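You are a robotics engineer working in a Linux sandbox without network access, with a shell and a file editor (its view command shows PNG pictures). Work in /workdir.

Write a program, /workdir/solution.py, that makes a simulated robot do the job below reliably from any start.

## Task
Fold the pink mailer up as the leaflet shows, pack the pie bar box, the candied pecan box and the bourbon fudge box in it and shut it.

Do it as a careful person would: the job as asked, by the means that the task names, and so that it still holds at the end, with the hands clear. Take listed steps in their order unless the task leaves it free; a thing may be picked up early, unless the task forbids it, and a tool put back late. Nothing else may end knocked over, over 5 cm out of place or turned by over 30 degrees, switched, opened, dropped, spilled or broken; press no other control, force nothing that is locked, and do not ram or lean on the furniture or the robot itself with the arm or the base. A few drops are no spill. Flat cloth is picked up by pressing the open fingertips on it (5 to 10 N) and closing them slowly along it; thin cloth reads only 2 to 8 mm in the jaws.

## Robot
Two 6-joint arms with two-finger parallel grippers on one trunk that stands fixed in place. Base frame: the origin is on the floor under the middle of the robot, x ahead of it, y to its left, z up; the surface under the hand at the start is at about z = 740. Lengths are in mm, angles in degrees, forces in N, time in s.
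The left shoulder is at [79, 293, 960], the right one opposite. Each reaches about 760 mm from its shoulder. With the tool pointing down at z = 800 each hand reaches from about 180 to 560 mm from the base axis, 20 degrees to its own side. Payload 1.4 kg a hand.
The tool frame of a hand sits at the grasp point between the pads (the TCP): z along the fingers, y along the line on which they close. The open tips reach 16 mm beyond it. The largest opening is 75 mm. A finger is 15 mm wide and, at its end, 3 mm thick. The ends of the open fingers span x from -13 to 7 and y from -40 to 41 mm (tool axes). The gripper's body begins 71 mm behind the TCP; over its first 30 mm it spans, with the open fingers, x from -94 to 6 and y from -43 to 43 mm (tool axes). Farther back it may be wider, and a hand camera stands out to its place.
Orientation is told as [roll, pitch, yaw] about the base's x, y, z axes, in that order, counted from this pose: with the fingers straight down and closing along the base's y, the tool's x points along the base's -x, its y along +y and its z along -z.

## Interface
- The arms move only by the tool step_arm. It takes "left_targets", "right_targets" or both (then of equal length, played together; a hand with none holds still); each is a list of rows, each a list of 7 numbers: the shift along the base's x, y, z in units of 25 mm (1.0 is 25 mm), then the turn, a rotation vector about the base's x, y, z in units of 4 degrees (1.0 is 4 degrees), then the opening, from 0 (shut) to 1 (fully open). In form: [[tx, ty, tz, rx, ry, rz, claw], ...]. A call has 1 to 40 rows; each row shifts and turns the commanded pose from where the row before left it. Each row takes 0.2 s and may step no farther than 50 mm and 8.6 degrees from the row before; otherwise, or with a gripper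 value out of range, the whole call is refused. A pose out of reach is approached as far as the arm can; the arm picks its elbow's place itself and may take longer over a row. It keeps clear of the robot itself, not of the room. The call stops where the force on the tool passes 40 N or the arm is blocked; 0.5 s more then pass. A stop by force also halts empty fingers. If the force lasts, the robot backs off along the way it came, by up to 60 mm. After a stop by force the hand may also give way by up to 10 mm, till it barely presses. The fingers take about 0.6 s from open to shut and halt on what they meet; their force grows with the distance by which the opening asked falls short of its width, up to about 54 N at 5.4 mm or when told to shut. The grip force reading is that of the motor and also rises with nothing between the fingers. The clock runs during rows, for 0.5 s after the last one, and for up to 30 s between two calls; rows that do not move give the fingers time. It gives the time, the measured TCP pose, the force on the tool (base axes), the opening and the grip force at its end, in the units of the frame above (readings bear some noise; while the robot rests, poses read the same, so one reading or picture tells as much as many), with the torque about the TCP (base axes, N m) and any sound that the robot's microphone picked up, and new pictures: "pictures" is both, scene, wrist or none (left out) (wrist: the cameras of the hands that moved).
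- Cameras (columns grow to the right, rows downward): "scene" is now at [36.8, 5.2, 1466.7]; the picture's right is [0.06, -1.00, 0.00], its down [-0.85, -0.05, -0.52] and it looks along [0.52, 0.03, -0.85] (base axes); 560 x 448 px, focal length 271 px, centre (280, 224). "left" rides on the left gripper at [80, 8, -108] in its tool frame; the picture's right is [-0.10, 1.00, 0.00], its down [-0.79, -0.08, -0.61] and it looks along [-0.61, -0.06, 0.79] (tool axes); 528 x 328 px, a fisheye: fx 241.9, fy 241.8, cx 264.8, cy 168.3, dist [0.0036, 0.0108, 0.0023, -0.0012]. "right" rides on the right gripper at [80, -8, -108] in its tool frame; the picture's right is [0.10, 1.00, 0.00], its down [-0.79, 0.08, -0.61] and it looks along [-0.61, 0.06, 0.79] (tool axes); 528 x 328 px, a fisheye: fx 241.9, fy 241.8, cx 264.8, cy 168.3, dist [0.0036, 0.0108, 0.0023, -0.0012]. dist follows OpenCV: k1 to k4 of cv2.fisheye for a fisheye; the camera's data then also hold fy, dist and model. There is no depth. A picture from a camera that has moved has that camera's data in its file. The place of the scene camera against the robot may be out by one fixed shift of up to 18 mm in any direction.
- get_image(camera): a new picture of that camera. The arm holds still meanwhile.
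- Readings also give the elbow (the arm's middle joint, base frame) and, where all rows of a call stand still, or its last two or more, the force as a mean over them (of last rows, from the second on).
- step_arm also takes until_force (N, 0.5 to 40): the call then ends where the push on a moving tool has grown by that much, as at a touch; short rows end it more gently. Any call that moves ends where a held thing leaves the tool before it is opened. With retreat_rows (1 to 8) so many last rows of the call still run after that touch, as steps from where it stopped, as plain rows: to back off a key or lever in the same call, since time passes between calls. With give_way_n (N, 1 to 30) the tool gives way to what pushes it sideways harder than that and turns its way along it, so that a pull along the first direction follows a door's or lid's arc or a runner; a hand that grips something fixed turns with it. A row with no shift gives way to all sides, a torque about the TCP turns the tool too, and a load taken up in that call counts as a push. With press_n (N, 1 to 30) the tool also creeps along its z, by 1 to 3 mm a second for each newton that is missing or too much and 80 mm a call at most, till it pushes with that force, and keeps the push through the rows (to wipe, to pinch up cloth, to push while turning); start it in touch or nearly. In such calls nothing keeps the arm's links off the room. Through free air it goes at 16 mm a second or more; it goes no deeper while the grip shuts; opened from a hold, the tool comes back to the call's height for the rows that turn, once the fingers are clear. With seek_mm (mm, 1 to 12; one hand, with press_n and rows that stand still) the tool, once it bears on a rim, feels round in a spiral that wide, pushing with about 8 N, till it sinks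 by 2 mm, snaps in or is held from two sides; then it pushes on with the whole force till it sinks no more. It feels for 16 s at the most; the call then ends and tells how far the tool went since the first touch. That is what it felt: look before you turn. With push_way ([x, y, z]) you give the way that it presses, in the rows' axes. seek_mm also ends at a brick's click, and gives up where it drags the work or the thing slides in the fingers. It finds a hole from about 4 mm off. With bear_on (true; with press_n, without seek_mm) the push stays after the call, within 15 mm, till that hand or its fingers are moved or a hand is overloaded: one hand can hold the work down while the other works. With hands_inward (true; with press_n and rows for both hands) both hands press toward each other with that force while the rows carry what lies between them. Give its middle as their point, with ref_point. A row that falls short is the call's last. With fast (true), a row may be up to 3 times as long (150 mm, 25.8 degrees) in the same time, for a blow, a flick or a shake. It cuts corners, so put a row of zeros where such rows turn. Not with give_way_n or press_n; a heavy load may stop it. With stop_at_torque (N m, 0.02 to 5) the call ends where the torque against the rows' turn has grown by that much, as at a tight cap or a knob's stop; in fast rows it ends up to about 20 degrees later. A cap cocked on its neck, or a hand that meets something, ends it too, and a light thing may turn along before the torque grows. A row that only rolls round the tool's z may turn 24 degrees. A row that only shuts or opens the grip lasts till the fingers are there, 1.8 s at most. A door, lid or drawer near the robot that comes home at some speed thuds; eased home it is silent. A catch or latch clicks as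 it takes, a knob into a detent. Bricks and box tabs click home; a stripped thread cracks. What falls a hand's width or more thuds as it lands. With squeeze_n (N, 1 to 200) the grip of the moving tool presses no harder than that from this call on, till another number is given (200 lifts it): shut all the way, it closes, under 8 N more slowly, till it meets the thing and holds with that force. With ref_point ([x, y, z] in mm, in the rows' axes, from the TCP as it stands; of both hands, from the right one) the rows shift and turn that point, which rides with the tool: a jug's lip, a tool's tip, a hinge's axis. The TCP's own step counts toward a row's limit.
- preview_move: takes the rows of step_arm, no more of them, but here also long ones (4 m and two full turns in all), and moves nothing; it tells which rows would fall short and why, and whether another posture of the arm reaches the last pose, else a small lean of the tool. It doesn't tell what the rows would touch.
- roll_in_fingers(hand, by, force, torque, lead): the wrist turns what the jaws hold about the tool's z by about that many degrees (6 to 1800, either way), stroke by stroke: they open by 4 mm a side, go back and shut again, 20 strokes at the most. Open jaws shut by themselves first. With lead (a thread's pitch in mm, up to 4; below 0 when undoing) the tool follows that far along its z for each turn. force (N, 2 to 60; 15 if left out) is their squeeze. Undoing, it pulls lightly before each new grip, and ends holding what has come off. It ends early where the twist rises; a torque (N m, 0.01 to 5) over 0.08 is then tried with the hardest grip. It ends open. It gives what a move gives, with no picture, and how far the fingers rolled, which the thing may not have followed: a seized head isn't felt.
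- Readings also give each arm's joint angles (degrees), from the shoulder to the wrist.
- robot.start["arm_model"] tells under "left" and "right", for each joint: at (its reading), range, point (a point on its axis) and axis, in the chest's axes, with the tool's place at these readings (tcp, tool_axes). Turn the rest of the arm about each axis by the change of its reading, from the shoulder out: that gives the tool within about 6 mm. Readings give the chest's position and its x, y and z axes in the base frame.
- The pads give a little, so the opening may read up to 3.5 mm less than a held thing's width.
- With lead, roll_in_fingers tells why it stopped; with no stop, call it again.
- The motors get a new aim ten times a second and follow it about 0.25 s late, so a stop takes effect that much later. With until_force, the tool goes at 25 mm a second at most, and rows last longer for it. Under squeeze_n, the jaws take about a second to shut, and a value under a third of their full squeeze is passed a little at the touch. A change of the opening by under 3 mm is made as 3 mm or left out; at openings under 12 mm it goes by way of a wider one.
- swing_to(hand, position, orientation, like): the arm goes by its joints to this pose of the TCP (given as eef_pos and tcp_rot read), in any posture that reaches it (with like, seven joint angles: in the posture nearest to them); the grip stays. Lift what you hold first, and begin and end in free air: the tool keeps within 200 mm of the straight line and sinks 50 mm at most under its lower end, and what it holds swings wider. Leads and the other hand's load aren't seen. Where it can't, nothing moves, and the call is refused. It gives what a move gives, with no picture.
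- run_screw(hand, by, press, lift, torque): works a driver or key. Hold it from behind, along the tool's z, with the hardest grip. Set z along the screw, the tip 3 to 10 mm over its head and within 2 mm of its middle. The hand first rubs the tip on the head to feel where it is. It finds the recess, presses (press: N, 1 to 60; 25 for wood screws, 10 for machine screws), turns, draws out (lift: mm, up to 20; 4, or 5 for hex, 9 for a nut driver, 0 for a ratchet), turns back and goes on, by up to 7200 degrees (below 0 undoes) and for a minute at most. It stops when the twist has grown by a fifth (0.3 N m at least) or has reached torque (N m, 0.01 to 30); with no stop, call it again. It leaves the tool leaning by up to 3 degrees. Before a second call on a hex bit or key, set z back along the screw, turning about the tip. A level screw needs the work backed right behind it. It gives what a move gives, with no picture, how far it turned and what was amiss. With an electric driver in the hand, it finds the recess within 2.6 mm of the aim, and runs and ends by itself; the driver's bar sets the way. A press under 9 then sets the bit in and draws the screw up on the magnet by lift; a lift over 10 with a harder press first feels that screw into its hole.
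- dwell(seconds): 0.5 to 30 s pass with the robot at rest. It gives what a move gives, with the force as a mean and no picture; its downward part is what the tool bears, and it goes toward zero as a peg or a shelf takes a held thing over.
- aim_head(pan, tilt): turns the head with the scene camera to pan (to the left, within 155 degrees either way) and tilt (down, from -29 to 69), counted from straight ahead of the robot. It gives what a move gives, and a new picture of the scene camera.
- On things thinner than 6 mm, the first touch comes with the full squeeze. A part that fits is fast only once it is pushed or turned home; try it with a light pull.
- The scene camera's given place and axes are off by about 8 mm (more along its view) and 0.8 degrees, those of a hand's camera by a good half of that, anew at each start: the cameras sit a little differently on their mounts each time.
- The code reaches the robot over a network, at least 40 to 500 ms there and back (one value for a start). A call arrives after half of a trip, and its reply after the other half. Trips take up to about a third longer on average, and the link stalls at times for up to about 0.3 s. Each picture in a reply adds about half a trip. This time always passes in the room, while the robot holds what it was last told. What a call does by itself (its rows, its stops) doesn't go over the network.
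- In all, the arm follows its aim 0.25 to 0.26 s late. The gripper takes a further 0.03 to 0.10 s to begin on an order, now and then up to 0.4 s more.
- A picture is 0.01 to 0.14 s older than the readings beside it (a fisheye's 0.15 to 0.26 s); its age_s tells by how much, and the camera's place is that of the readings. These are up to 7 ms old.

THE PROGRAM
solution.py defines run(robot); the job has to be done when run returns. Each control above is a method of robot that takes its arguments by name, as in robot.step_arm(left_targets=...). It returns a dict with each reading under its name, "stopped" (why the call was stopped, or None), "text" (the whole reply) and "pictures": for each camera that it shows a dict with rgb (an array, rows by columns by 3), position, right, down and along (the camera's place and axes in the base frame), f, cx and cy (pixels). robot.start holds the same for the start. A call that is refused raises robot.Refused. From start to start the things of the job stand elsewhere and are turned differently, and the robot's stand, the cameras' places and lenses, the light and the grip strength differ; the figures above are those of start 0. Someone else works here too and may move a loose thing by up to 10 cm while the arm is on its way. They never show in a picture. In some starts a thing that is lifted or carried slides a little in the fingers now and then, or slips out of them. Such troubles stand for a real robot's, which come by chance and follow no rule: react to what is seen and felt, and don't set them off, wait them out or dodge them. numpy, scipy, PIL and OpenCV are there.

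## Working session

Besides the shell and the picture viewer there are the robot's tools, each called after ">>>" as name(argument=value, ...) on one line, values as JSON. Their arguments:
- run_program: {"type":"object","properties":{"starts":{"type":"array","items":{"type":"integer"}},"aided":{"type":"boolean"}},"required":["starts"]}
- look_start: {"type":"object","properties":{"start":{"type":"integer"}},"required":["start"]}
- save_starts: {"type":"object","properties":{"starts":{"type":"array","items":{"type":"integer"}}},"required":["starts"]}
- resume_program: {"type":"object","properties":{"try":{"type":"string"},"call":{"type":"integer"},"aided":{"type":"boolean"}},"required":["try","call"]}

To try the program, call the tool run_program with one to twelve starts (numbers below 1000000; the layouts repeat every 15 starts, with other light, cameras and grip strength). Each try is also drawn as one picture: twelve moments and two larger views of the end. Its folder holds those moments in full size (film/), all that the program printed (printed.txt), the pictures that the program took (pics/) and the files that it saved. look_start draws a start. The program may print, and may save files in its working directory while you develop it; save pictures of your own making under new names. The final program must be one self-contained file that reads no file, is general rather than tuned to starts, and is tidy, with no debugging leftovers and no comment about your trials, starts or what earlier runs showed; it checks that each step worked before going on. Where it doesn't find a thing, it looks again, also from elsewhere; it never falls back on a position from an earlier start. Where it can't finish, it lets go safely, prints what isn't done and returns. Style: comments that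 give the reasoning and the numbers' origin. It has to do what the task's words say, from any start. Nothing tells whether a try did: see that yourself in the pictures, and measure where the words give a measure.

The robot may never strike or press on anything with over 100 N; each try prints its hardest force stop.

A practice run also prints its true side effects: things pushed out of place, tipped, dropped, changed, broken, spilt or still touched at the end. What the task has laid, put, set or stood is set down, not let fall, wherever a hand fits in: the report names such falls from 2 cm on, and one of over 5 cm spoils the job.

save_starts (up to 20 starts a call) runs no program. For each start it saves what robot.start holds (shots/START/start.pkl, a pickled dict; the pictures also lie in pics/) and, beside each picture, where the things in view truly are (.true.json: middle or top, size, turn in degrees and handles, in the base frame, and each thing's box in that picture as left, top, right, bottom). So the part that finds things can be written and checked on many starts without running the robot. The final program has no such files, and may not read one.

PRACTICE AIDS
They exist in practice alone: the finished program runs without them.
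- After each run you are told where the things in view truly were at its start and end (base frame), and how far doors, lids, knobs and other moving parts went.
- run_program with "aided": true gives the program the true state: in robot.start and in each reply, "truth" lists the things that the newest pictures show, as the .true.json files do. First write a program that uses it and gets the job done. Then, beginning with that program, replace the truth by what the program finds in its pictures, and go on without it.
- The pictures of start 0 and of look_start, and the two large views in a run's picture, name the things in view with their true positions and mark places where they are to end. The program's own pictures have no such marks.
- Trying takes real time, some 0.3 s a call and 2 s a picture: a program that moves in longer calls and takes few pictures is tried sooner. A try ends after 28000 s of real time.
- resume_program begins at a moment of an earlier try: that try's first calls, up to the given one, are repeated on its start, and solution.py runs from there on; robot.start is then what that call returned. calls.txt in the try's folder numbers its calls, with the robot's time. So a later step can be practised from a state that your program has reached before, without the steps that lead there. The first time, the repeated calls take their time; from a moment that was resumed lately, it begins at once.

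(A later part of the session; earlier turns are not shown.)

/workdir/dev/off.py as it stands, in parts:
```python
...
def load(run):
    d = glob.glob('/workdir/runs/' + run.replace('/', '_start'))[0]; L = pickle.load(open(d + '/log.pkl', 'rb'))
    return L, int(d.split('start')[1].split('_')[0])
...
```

```bash
cd /workdir && cat dev/dry2.py
```

```text
# dry run of the new program: ideal arms, expected states
import sys, pickle, json, numpy as np, cv2
from scipy.spatial import cKDTree
ns = {}; exec(open('solution.py').read(), ns); globals().update({k: ns[k] for k in 'V Arm PANELS NAMES Rotation DOWNWARD HAND'.split()})
rv = lambda v: ns['rv'](*v)
old = open('dev/dry.py').read(); exec(old[old.index('def boxpts'):old.index('NEAR = 12')])
def panel_dist(box, P):
    out = {}
    for k, R, t in zip(NAMES, *box.frames()):
        Q = (P - t) @ R; Q = Q[abs(Q[:, 2]) < 12]
        if not len(Q): continue
        a = np.array(PANELS[k][3], float); b = np.roll(a, -1, 0); e = b - a
        u = np.clip(((Q[:, None, :2] - a) * e).sum(-1) / (e * e).sum(-1), 0, 1); d = np.linalg.norm(Q[:, None, :2] - a - u[..., None] * e, axis=-1).min(1)
        y = Q[:, None, 1]; cr = ((a[:, 1] > y) != (b[:, 1] > y)) & (Q[:, None, 0] < a[:, 0] + (y - a[:, 1]) / (e[:, 1] + 1e-9) * e[:, 0])
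        d[cr.sum(1) % 2 == 1] = 0; out[k] = np.hypot(d, Q[:, 2]).min()
    return out
class Fake:
    dry = True
    class Refused(Exception): pass
    def __init__(s, st):
        s.start = st; s.r = dict(st); s.A = {h: Arm(st, h) for h in ('left', 'right')}; s.t = 0; s.last = {}; s.n = 0
        s.c = {h: [V(*st[h + '_eef_pos']), Rotation.from_euler('xyz', st[h + '_tcp_rot'], degrees=True).as_matrix() @ DOWNWARD, np.array(st[h + '_joint angles'])[s.A[h].used], st[h + '_width']] for h in s.A}
    def step_arm(s, **kw):
        rows = {h: kw[h + '_targets'] for h in s.A if h + '_targets' in kw}; msg = {}; s.n += 1
        def rep(k, v, i):
            if k not in msg or v < msg[k][0]: msg[k] = (v, i)
        n = len(next(iter(rows.values()))); s.t += .2 * n + .8; who = s.tag.split(':')[0]
        for i in range(n):
            for h, r in rows.items():
                c = s.c[h]; r = np.array(r[i]); assert np.linalg.norm(r[:3]) <= 2 and np.linalg.norm(r[3:6]) <= 2.15
                c[0] = c[0] + 25 * r[:3]; c[1] = rv(4 * r[3:6]) @ c[1]; c[3] = 75 * r[6]; c[2], e = s.A[h].ik(c[0], c[1], c[2])
                if e > 1: rep(h[0] + ' REACH', -e, f'{i} q={c[2].round()}')
                m = np.minimum(c[2] - s.A[h].limits[:, 0], s.A[h].limits[:, 1] - c[2]) - V(0, 0, 12, 0, 0, 0)
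                if m.min() < 4: rep(f'{h[0]} lim{m.argmin()}={s.c[h][2][m.argmin()] // 20 * 20:.0f}', m.min(), i)
            if QUICK and i % 2: continue
            P = {h: parts(h, s.A[h], s.c[h][2], s.c[h][3]) for h in s.A}
            al = {h: np.vstack(list(P[h].values()))[::3] for h in P}
            d = cKDTree(al['left']).query(al['right'], distance_upper_bound=40)[0].min()
            if d < 28: rep('ARMS', d, i)
            for h in rows:
                Q = al[h]; d = np.linalg.norm(np.maximum(0, np.c_[Q[:, 0] - 160, abs(Q[:, 1]) - 400, abs(Q[:, 2] - 870) - 25]), axis=1).min()
                if d < 15: rep(h[0] + ' PLATE', d, i)
                for k, Q in P[h].items():
                    if k not in ('tip', 'finger') and Q[:, 2].min() < 750: rep(f'{h[0]} {k}-table', Q[:, 2].min() - 740, i)
                    if not QUICK and who not in BLIND and (k not in ('tip', 'finger') or who in FULL):
                        for pn, d in panel_dist(BOT[0].box, Q).items():
                            if d < (3 if k in ('tip', 'finger') else 7) and not (k == 'tip' and Q[:, 2].min() < 747): rep(f"{h[0]} {k}-{ns['short'](pn)}", d, i)
        new = {k: v for k, v in msg.items() if s.last.get(k, (99,))[0] > v[0] + .5}; s.last = msg
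        if new: print('  !', s.tag, '; '.join(f'{k} {v:.0f}@{i}' for k, (v, i) in new.items()), f'/{n}')
        r = dict(s.r); r['text'] = 'click click' if kw.get('squeeze_n') == 10 else ''; r['stopped'] = None
        for h in s.A:
            p, R, q, w = s.c[h]; r[h + '_eef_pos'] = p; r[h + '_tcp_rot'] = Rotation.from_matrix(R @ DOWNWARD).as_euler('xyz', degrees=True)
            r[h + '_width'] = max(w, 45 if who in ('pick', 'park', 'pack') else 3 if who == 'seize' else 0); r[h + '_joint angles'] = np.insert(q, 2, 0); r[h + '_ft_force'] = V(0, 0, 0)
        s.r = r; return r
    def aim_head(s, **k): return s.r
    def dwell(s, **k): return s.r
BLIND = ('carry', 'crease_side', 'crease_front', 'raise_walls', 'drag', 'shut'); FULL = ('survey', 'hold_floor', 'leave_floor', 'hold', 'pack', 'spread', 'locate_goods', 'push_upright')
QUICK = 'q' in sys.argv; BOT = []; STATES = []
def dry(start):
    st = pickle.load(open(f'shots/{start}/start.pkl', 'rb')); T = {t['name']: t for t in json.load(open(f'shots/{start}/pics/000_scene.true.json'))['things']}
    goods = {n: V(*T[n + ' box']['centre'][:2], T[n + ' box']['yaw'] + 90) for n in ns['GOODS']}
    def calibrate(bot):
        BOT[:] = [bot]; bot.box = ns['true_box'](T); bot.go({s: ns['aside'](s) for s in HAND})
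        mid = np.clip(bot.box.to_base((50, 0, 0))[1], -60, 60)
        for k, (x, y, z, *a) in enumerate(ns['CALIBRATION_POSES']): bot.go({s: ns['Way']((x, mid + (0, 50, -50)[k % 3] + s * y, 740 + z), ns['lean'](s, *a), 30) for s in HAND})
    def survey(bot, *c):
        bot.go({s: ns['post'](s) for s in HAND}, step=40, turn=8); STATES.append(bot.box.but())
        if 'v' in sys.argv: print(ns['G'].get('step'), ns['fmt'](bot.box.pose))
        if 'g' in sys.argv and len(STATES) > 3: raise SystemExit
    def locate(bot, names):
        bot.go({s: ns['aside'](s) for s in HAND}, step=40, turn=8); bot.goods.update({n: goods[n] for n in names})
    park0 = ns['park']; gw = ns['grip_way']; last = []
    def grip_way(s, pose, *a, **k): last[:] = [pose]; return gw(s, pose, *a, **k)
    def park(bot, name):
        ok = ns['choose_grip'](bot, goods[name], (27, 15, 36, 4, -6)); park0(bot, name); u = ns['unit'](goods[name][:2] - (60, 300 * np.sign(goods[name][1])))
        new = last[0] if ok else goods[name] - (*(90 * u), 0); print('   park', name[:3], ns['fmt'](goods[name]), ok and ok[2], '->', ns['fmt'](new)); goods[name] = new
    ns.update(calibrate=calibrate, survey=survey, locate_goods=locate, find_good=lambda v, n, b: goods[n], park=park, grip_way=grip_way)
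    ns['_Bot'].views = lambda s: {0: 0, 1: 0, -1: 0}
    order = ns['_Bot'].order; ns['_Bot'].order = lambda b, s, w: order(b, s, w.but(F=(0, 0, 0)))
    f = Fake(st); ns['run'](f); print('time', round(f.t), 'calls', f.n)
    pickle.dump([b.state for b in STATES], open('tmp/states.pkl', 'wb'))
if __name__ == '__main__': dry(sys.argv[1])
```

```bash
cd /workdir && python3 - <<'E'
import pickle
L=pickle.load(open('/workdir/runs/070_start10/log.pkl','rb'))
print([(r.get('n'),r.get('tag'),''.join(k[0] for k in r['pictures'])) for r in L if r.get('pictures')])
L=pickle.load(open('/workdir/runs/066_start10/log.pkl','rb'))
print([(r.get('n'),r.get('tag'),''.join(k[0] for k in r['pictures'])) for r in L if r.get('pictures')])
E
grep -v "^ *$" runs/070_start10/printed.txt | cut -c1-200 | tail -32; grep "array" runs/066_start10/printed.txt | cut -c1-250
```

```text
[(225, 'move', 's'), (226, 'via', 's'), (228, 'backstop', 'sr'), (229, 'via', 'sl'), (230, 'shut', 'sl'), (231, 'shut', 'sl'), (232, 'shut', 'sl'), (233, 'shut', 'sl'), (234, 'shut', 'sl'), (235, 'shut', 'sl'), (236, 'close', 'sl'), (237, 'close', 'sl'), (238, 'off', 'srl')]
[(194, '', 's'), (197, 'grip', 'r'), (198, 'carry', 'sr'), (199, 'lower', 'sr'), (200, 'open', 'sr'), (201, 'out', 'sr'), (202, 'via', 's'), (205, 'grip', 'l'), (206, 'carry', 'sl'), (207, 'lower', 'sl'), (208, 'open', 'sl'), (209, 'out', 'sl'), (211, 'spread', 'sl'), (212, 'via', 'sl'), (213, 'via', 's'), (216, 'grip', 'l'), (217, 'carry', 'sl'), (218, 'lower', 'sl'), (219, 'open', 'sl'), (220, 'out', 'sl'), (221, 'via', 's')]
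224 pinch r[-67,-48,37]F[0,-0,0] M389,6,-1 Lin=98 Lout=90 Ltop=82 Lwing=101 Rin=91 Rout=90 Rtop=88 Rwing=90 bw=90 fw=90 lid=-26
225 move r[-75,-59,38]F[-0,-2,0] M397,42,-85 Lin=98 Lout=90 Ltop=82 Lwing=101 Rin=91 Rout=90 Rtop=88 Rwing=90 bw=90 fw=89 lid=-26
228 backstop r[62,15,37]F[-0,-2,0] M397,45,-84 Lin=98 Lout=90 Ltop=82 Lwing=101 Rbe=90 Rin=91 Rout=90 Rtop=88 Rwing=90 bw=90 lid=-26
230 shut l[47,19,224]F[2,-2,1] M396,46,-84 Lfe=90 Lin=98 Ltop=82 Rbe=90 Rin=92 Rout=90 Rtop=88 Rwing=90 bw=91 lid=4 tuck=62
50.8
231 shut l[-3,18,178]F[-1,0,4] M396,46,-84 Lfe=90 Lin=98 Rbe=90 Rfe=90 Rin=92 Rout=90 Rtop=88 Rwing=90 bw=91 fw=89 lid=27 tuck=85
50.8
232 shut l[-13,17,130]F[-1,3,5] M397,45,-84 Lfe=90 Lin=98 Rbe=90 Rfe=90 Rin=92 Rout=90 Rtop=88 Rwing=90 bw=91 fw=89 lid=39 tuck=115
48.6
233 shut l[-18,20,108]F[-2,6,7] M398,44,-84 Lfe=90 Lin=98 Rbe=90 Rfe=90 Rin=92 Rout=90 Rtop=88 Rwing=90 bw=91 fw=89 lid=52 tuck=115
52.5
234 shut l[-17,20,96]F[-3,7,7] M399,44,-85 Lfe=90 Lin=98 Rbe=90 Rfe=90 Rin=92 Rout=90 Rtop=88 Rwing=90 bw=90 fw=89 lid=58 tuck=115
57.4
235 shut l[-14,22,81]F[-3,5,5] M399,44,-85 Lfe=90 Lin=98 Rbe=90 Rfe=90 Rin=92 Rout=90 Rtop=88 Rwing=90 bw=90 fw=89 lid=64 tuck=115
68.9
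236 close l[-24,24,84]F[-3,-1,5] M399,49,-84 Rbe=90 Rfe=90 Rin=92 Rout=90 Rtop=88 Rwing=90 bw=91 fw=89 lid=70 tuck=103
237 close l[-36,22,69]F[-1,-6,14] M395,75,-82,t3 Lin=98 Ltop=82 Rbe=90 Rfe=90 Rin=92 Rout=90 Rtop=88 Rwing=90 bw=91 fw=87 lid=88 tuck=91
238 off l[-48,21,148]F[0,-0,-1] r[144,-5,56]F[-0,0,-2] M397,99,-75 Lin=98 Lout=90 Ltop=82 Rbe=90 Rfe=90 Rin=92 Rout=90 Rtop=88 Rwing=90 bw=91 fw=89 lid=90 tuck=90
    [('pie b', array([ 54., 446.,  10.]), -39.0, 0), ('candi', array([115., 312.,  10.]), 177.0, 0), ('bourb', array([  3., -46.,  13.]), -91.0, 0)]
    [('pie b', array([ 4., 39., 13.]), -89.0, 0), ('candi', array([115., 312.,  10.]), 177.0, 0), ('bourb', array([  3., -46.,  13.]), -91.0, 0)]
    [('pie b', array([ 5., 57., 13.]), -92.0, 0), ('candi', array([-2.,  5., 13.]), 90.0, 0), ('bourb', array([  4., -51.,  13.]), -89.0, 0)]
```

```bash
cd /workdir && ./m.py 066 202s 213s 221s 201r 212l 220l c=3 crop=200,170,380,290; cp tmp/a.png tmp/b.png;  ./m.py 070 229s 232s 235s 237s 238s 238r c=3 crop=170,130,380,300
```

```text
Traceback (most recent call last):
  File "/workdir/./m.py", line 4, in <module>
    d=glob.glob('/workdir/runs/'+sys.argv[1].replace('/','_start'))[0]; cols=3; f=1.; crop=None; out='a'; P=[]
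      ~~~~~~~~~~~~~~~~~~~~~~~~~~~~~~~~~~~~~~~~~~~~~~~~~~~~~~~~~~~~~^^^
IndexError: list index out of range
Traceback (most recent call last):
  File "/workdir/./m.py", line 4, in <module>
    d=glob.glob('/workdir/runs/'+sys.argv[1].replace('/','_start'))[0]; cols=3; f=1.; crop=None; out='a'; P=[]
      ~~~~~~~~~~~~~~~~~~~~~~~~~~~~~~~~~~~~~~~~~~~~~~~~~~~~~~~~~~~~~^^^
IndexError: list index out of range
```

View /workdir/tmp/b.png

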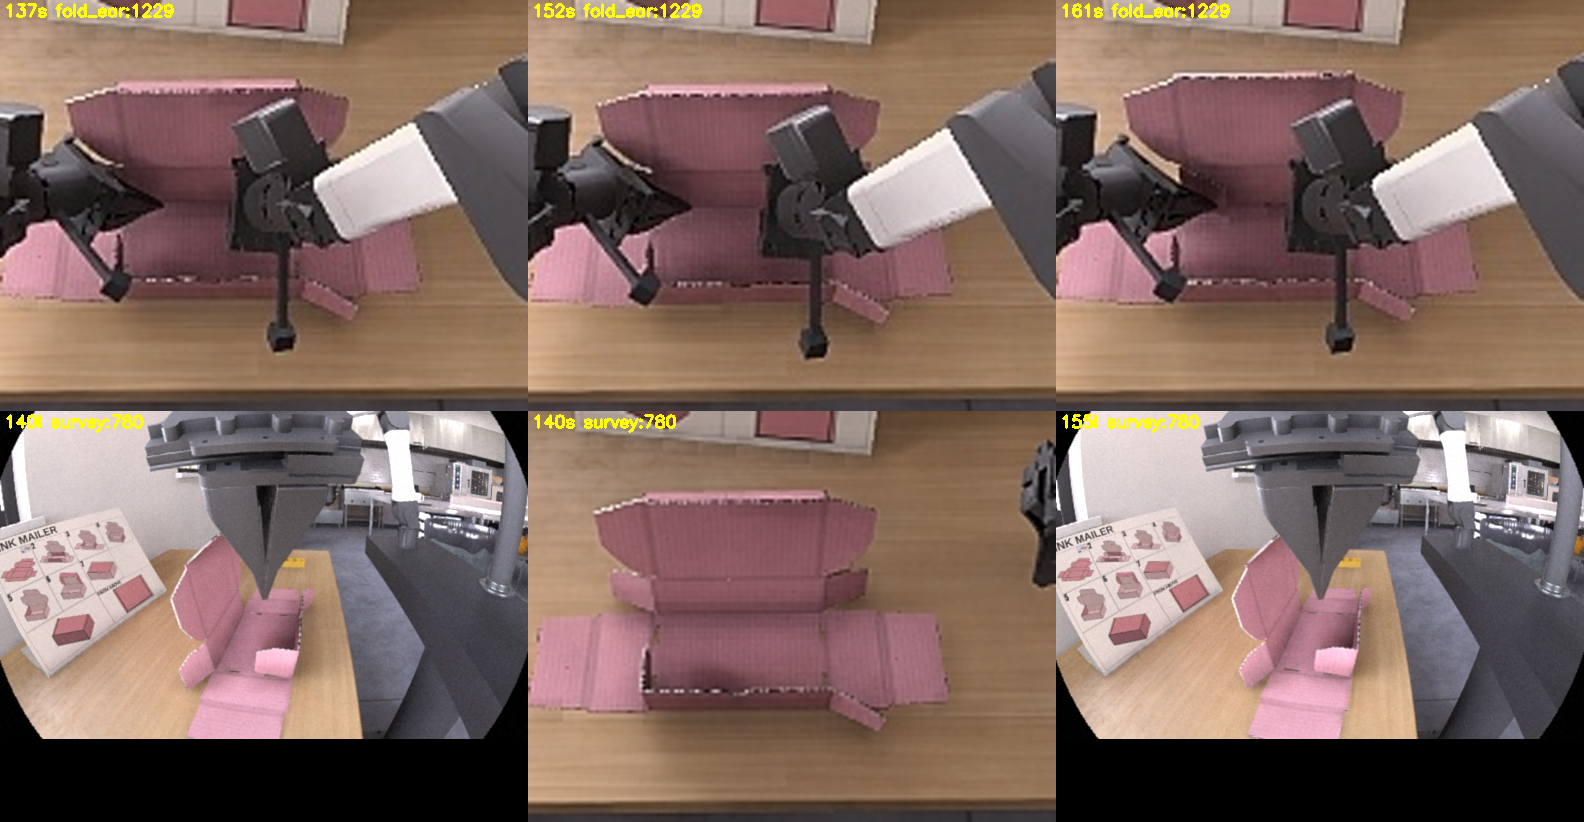

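View /workdir/tmp/a.png

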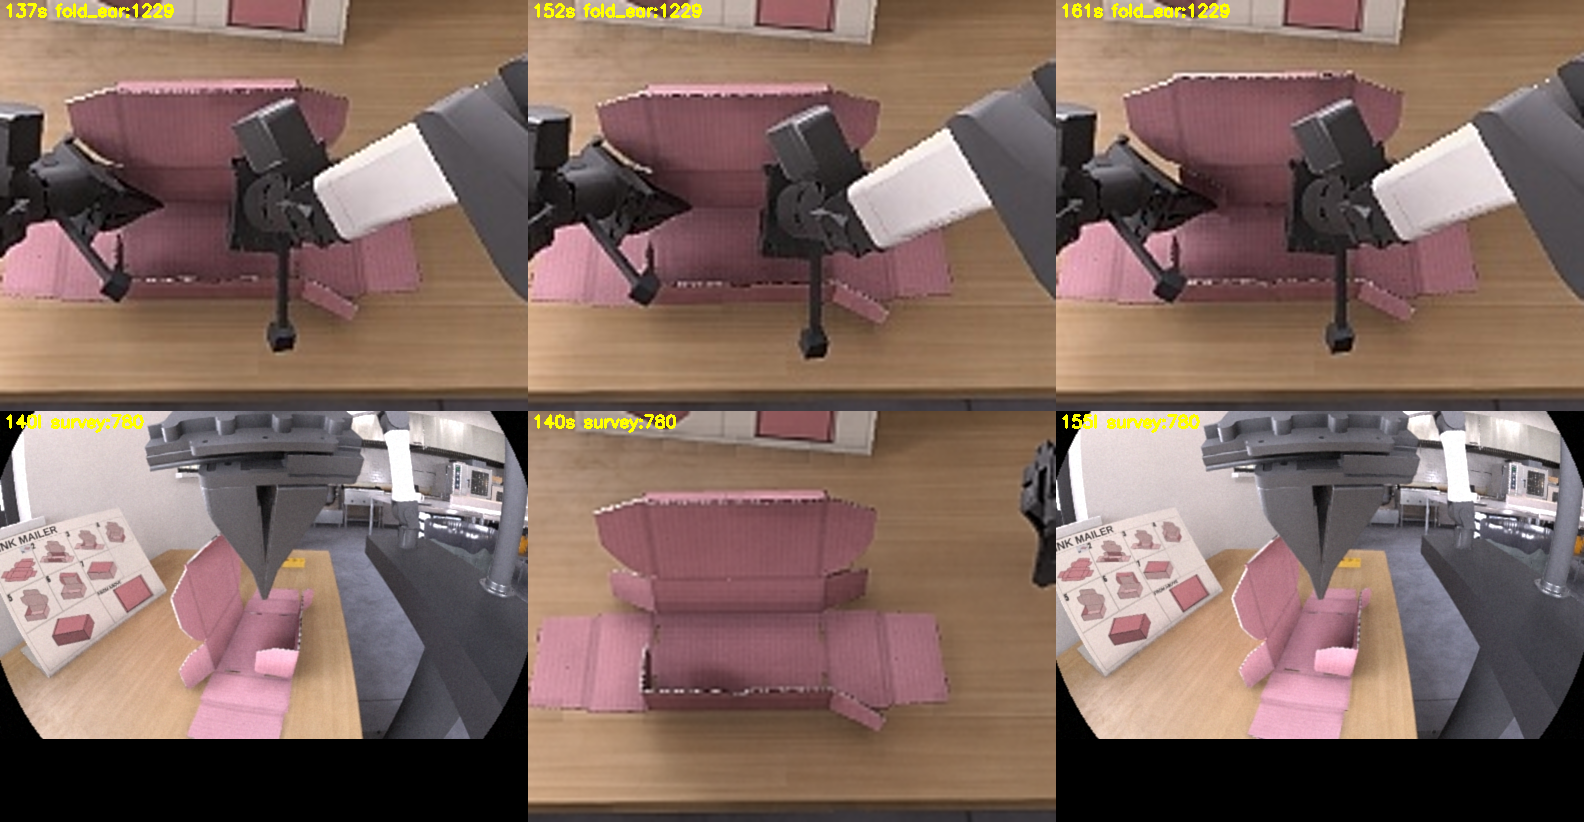

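```bash
cd /workdir && ./m.py 066/10 213s 221s 212l 220l c=4 f=.75 crop=200,170,380,290 o=b && ./m.py 070/10 229s 232s 235s 238s c=4 f=.75 crop=170,130,380,300 && python3 -c "
import cv2,numpy as np
cv2.imwrite('tmp/a.png',np.vstack([cv2.imread('tmp/b.png'),cv2.imread('tmp/a.png')]))"
```

```text
(no output)
```

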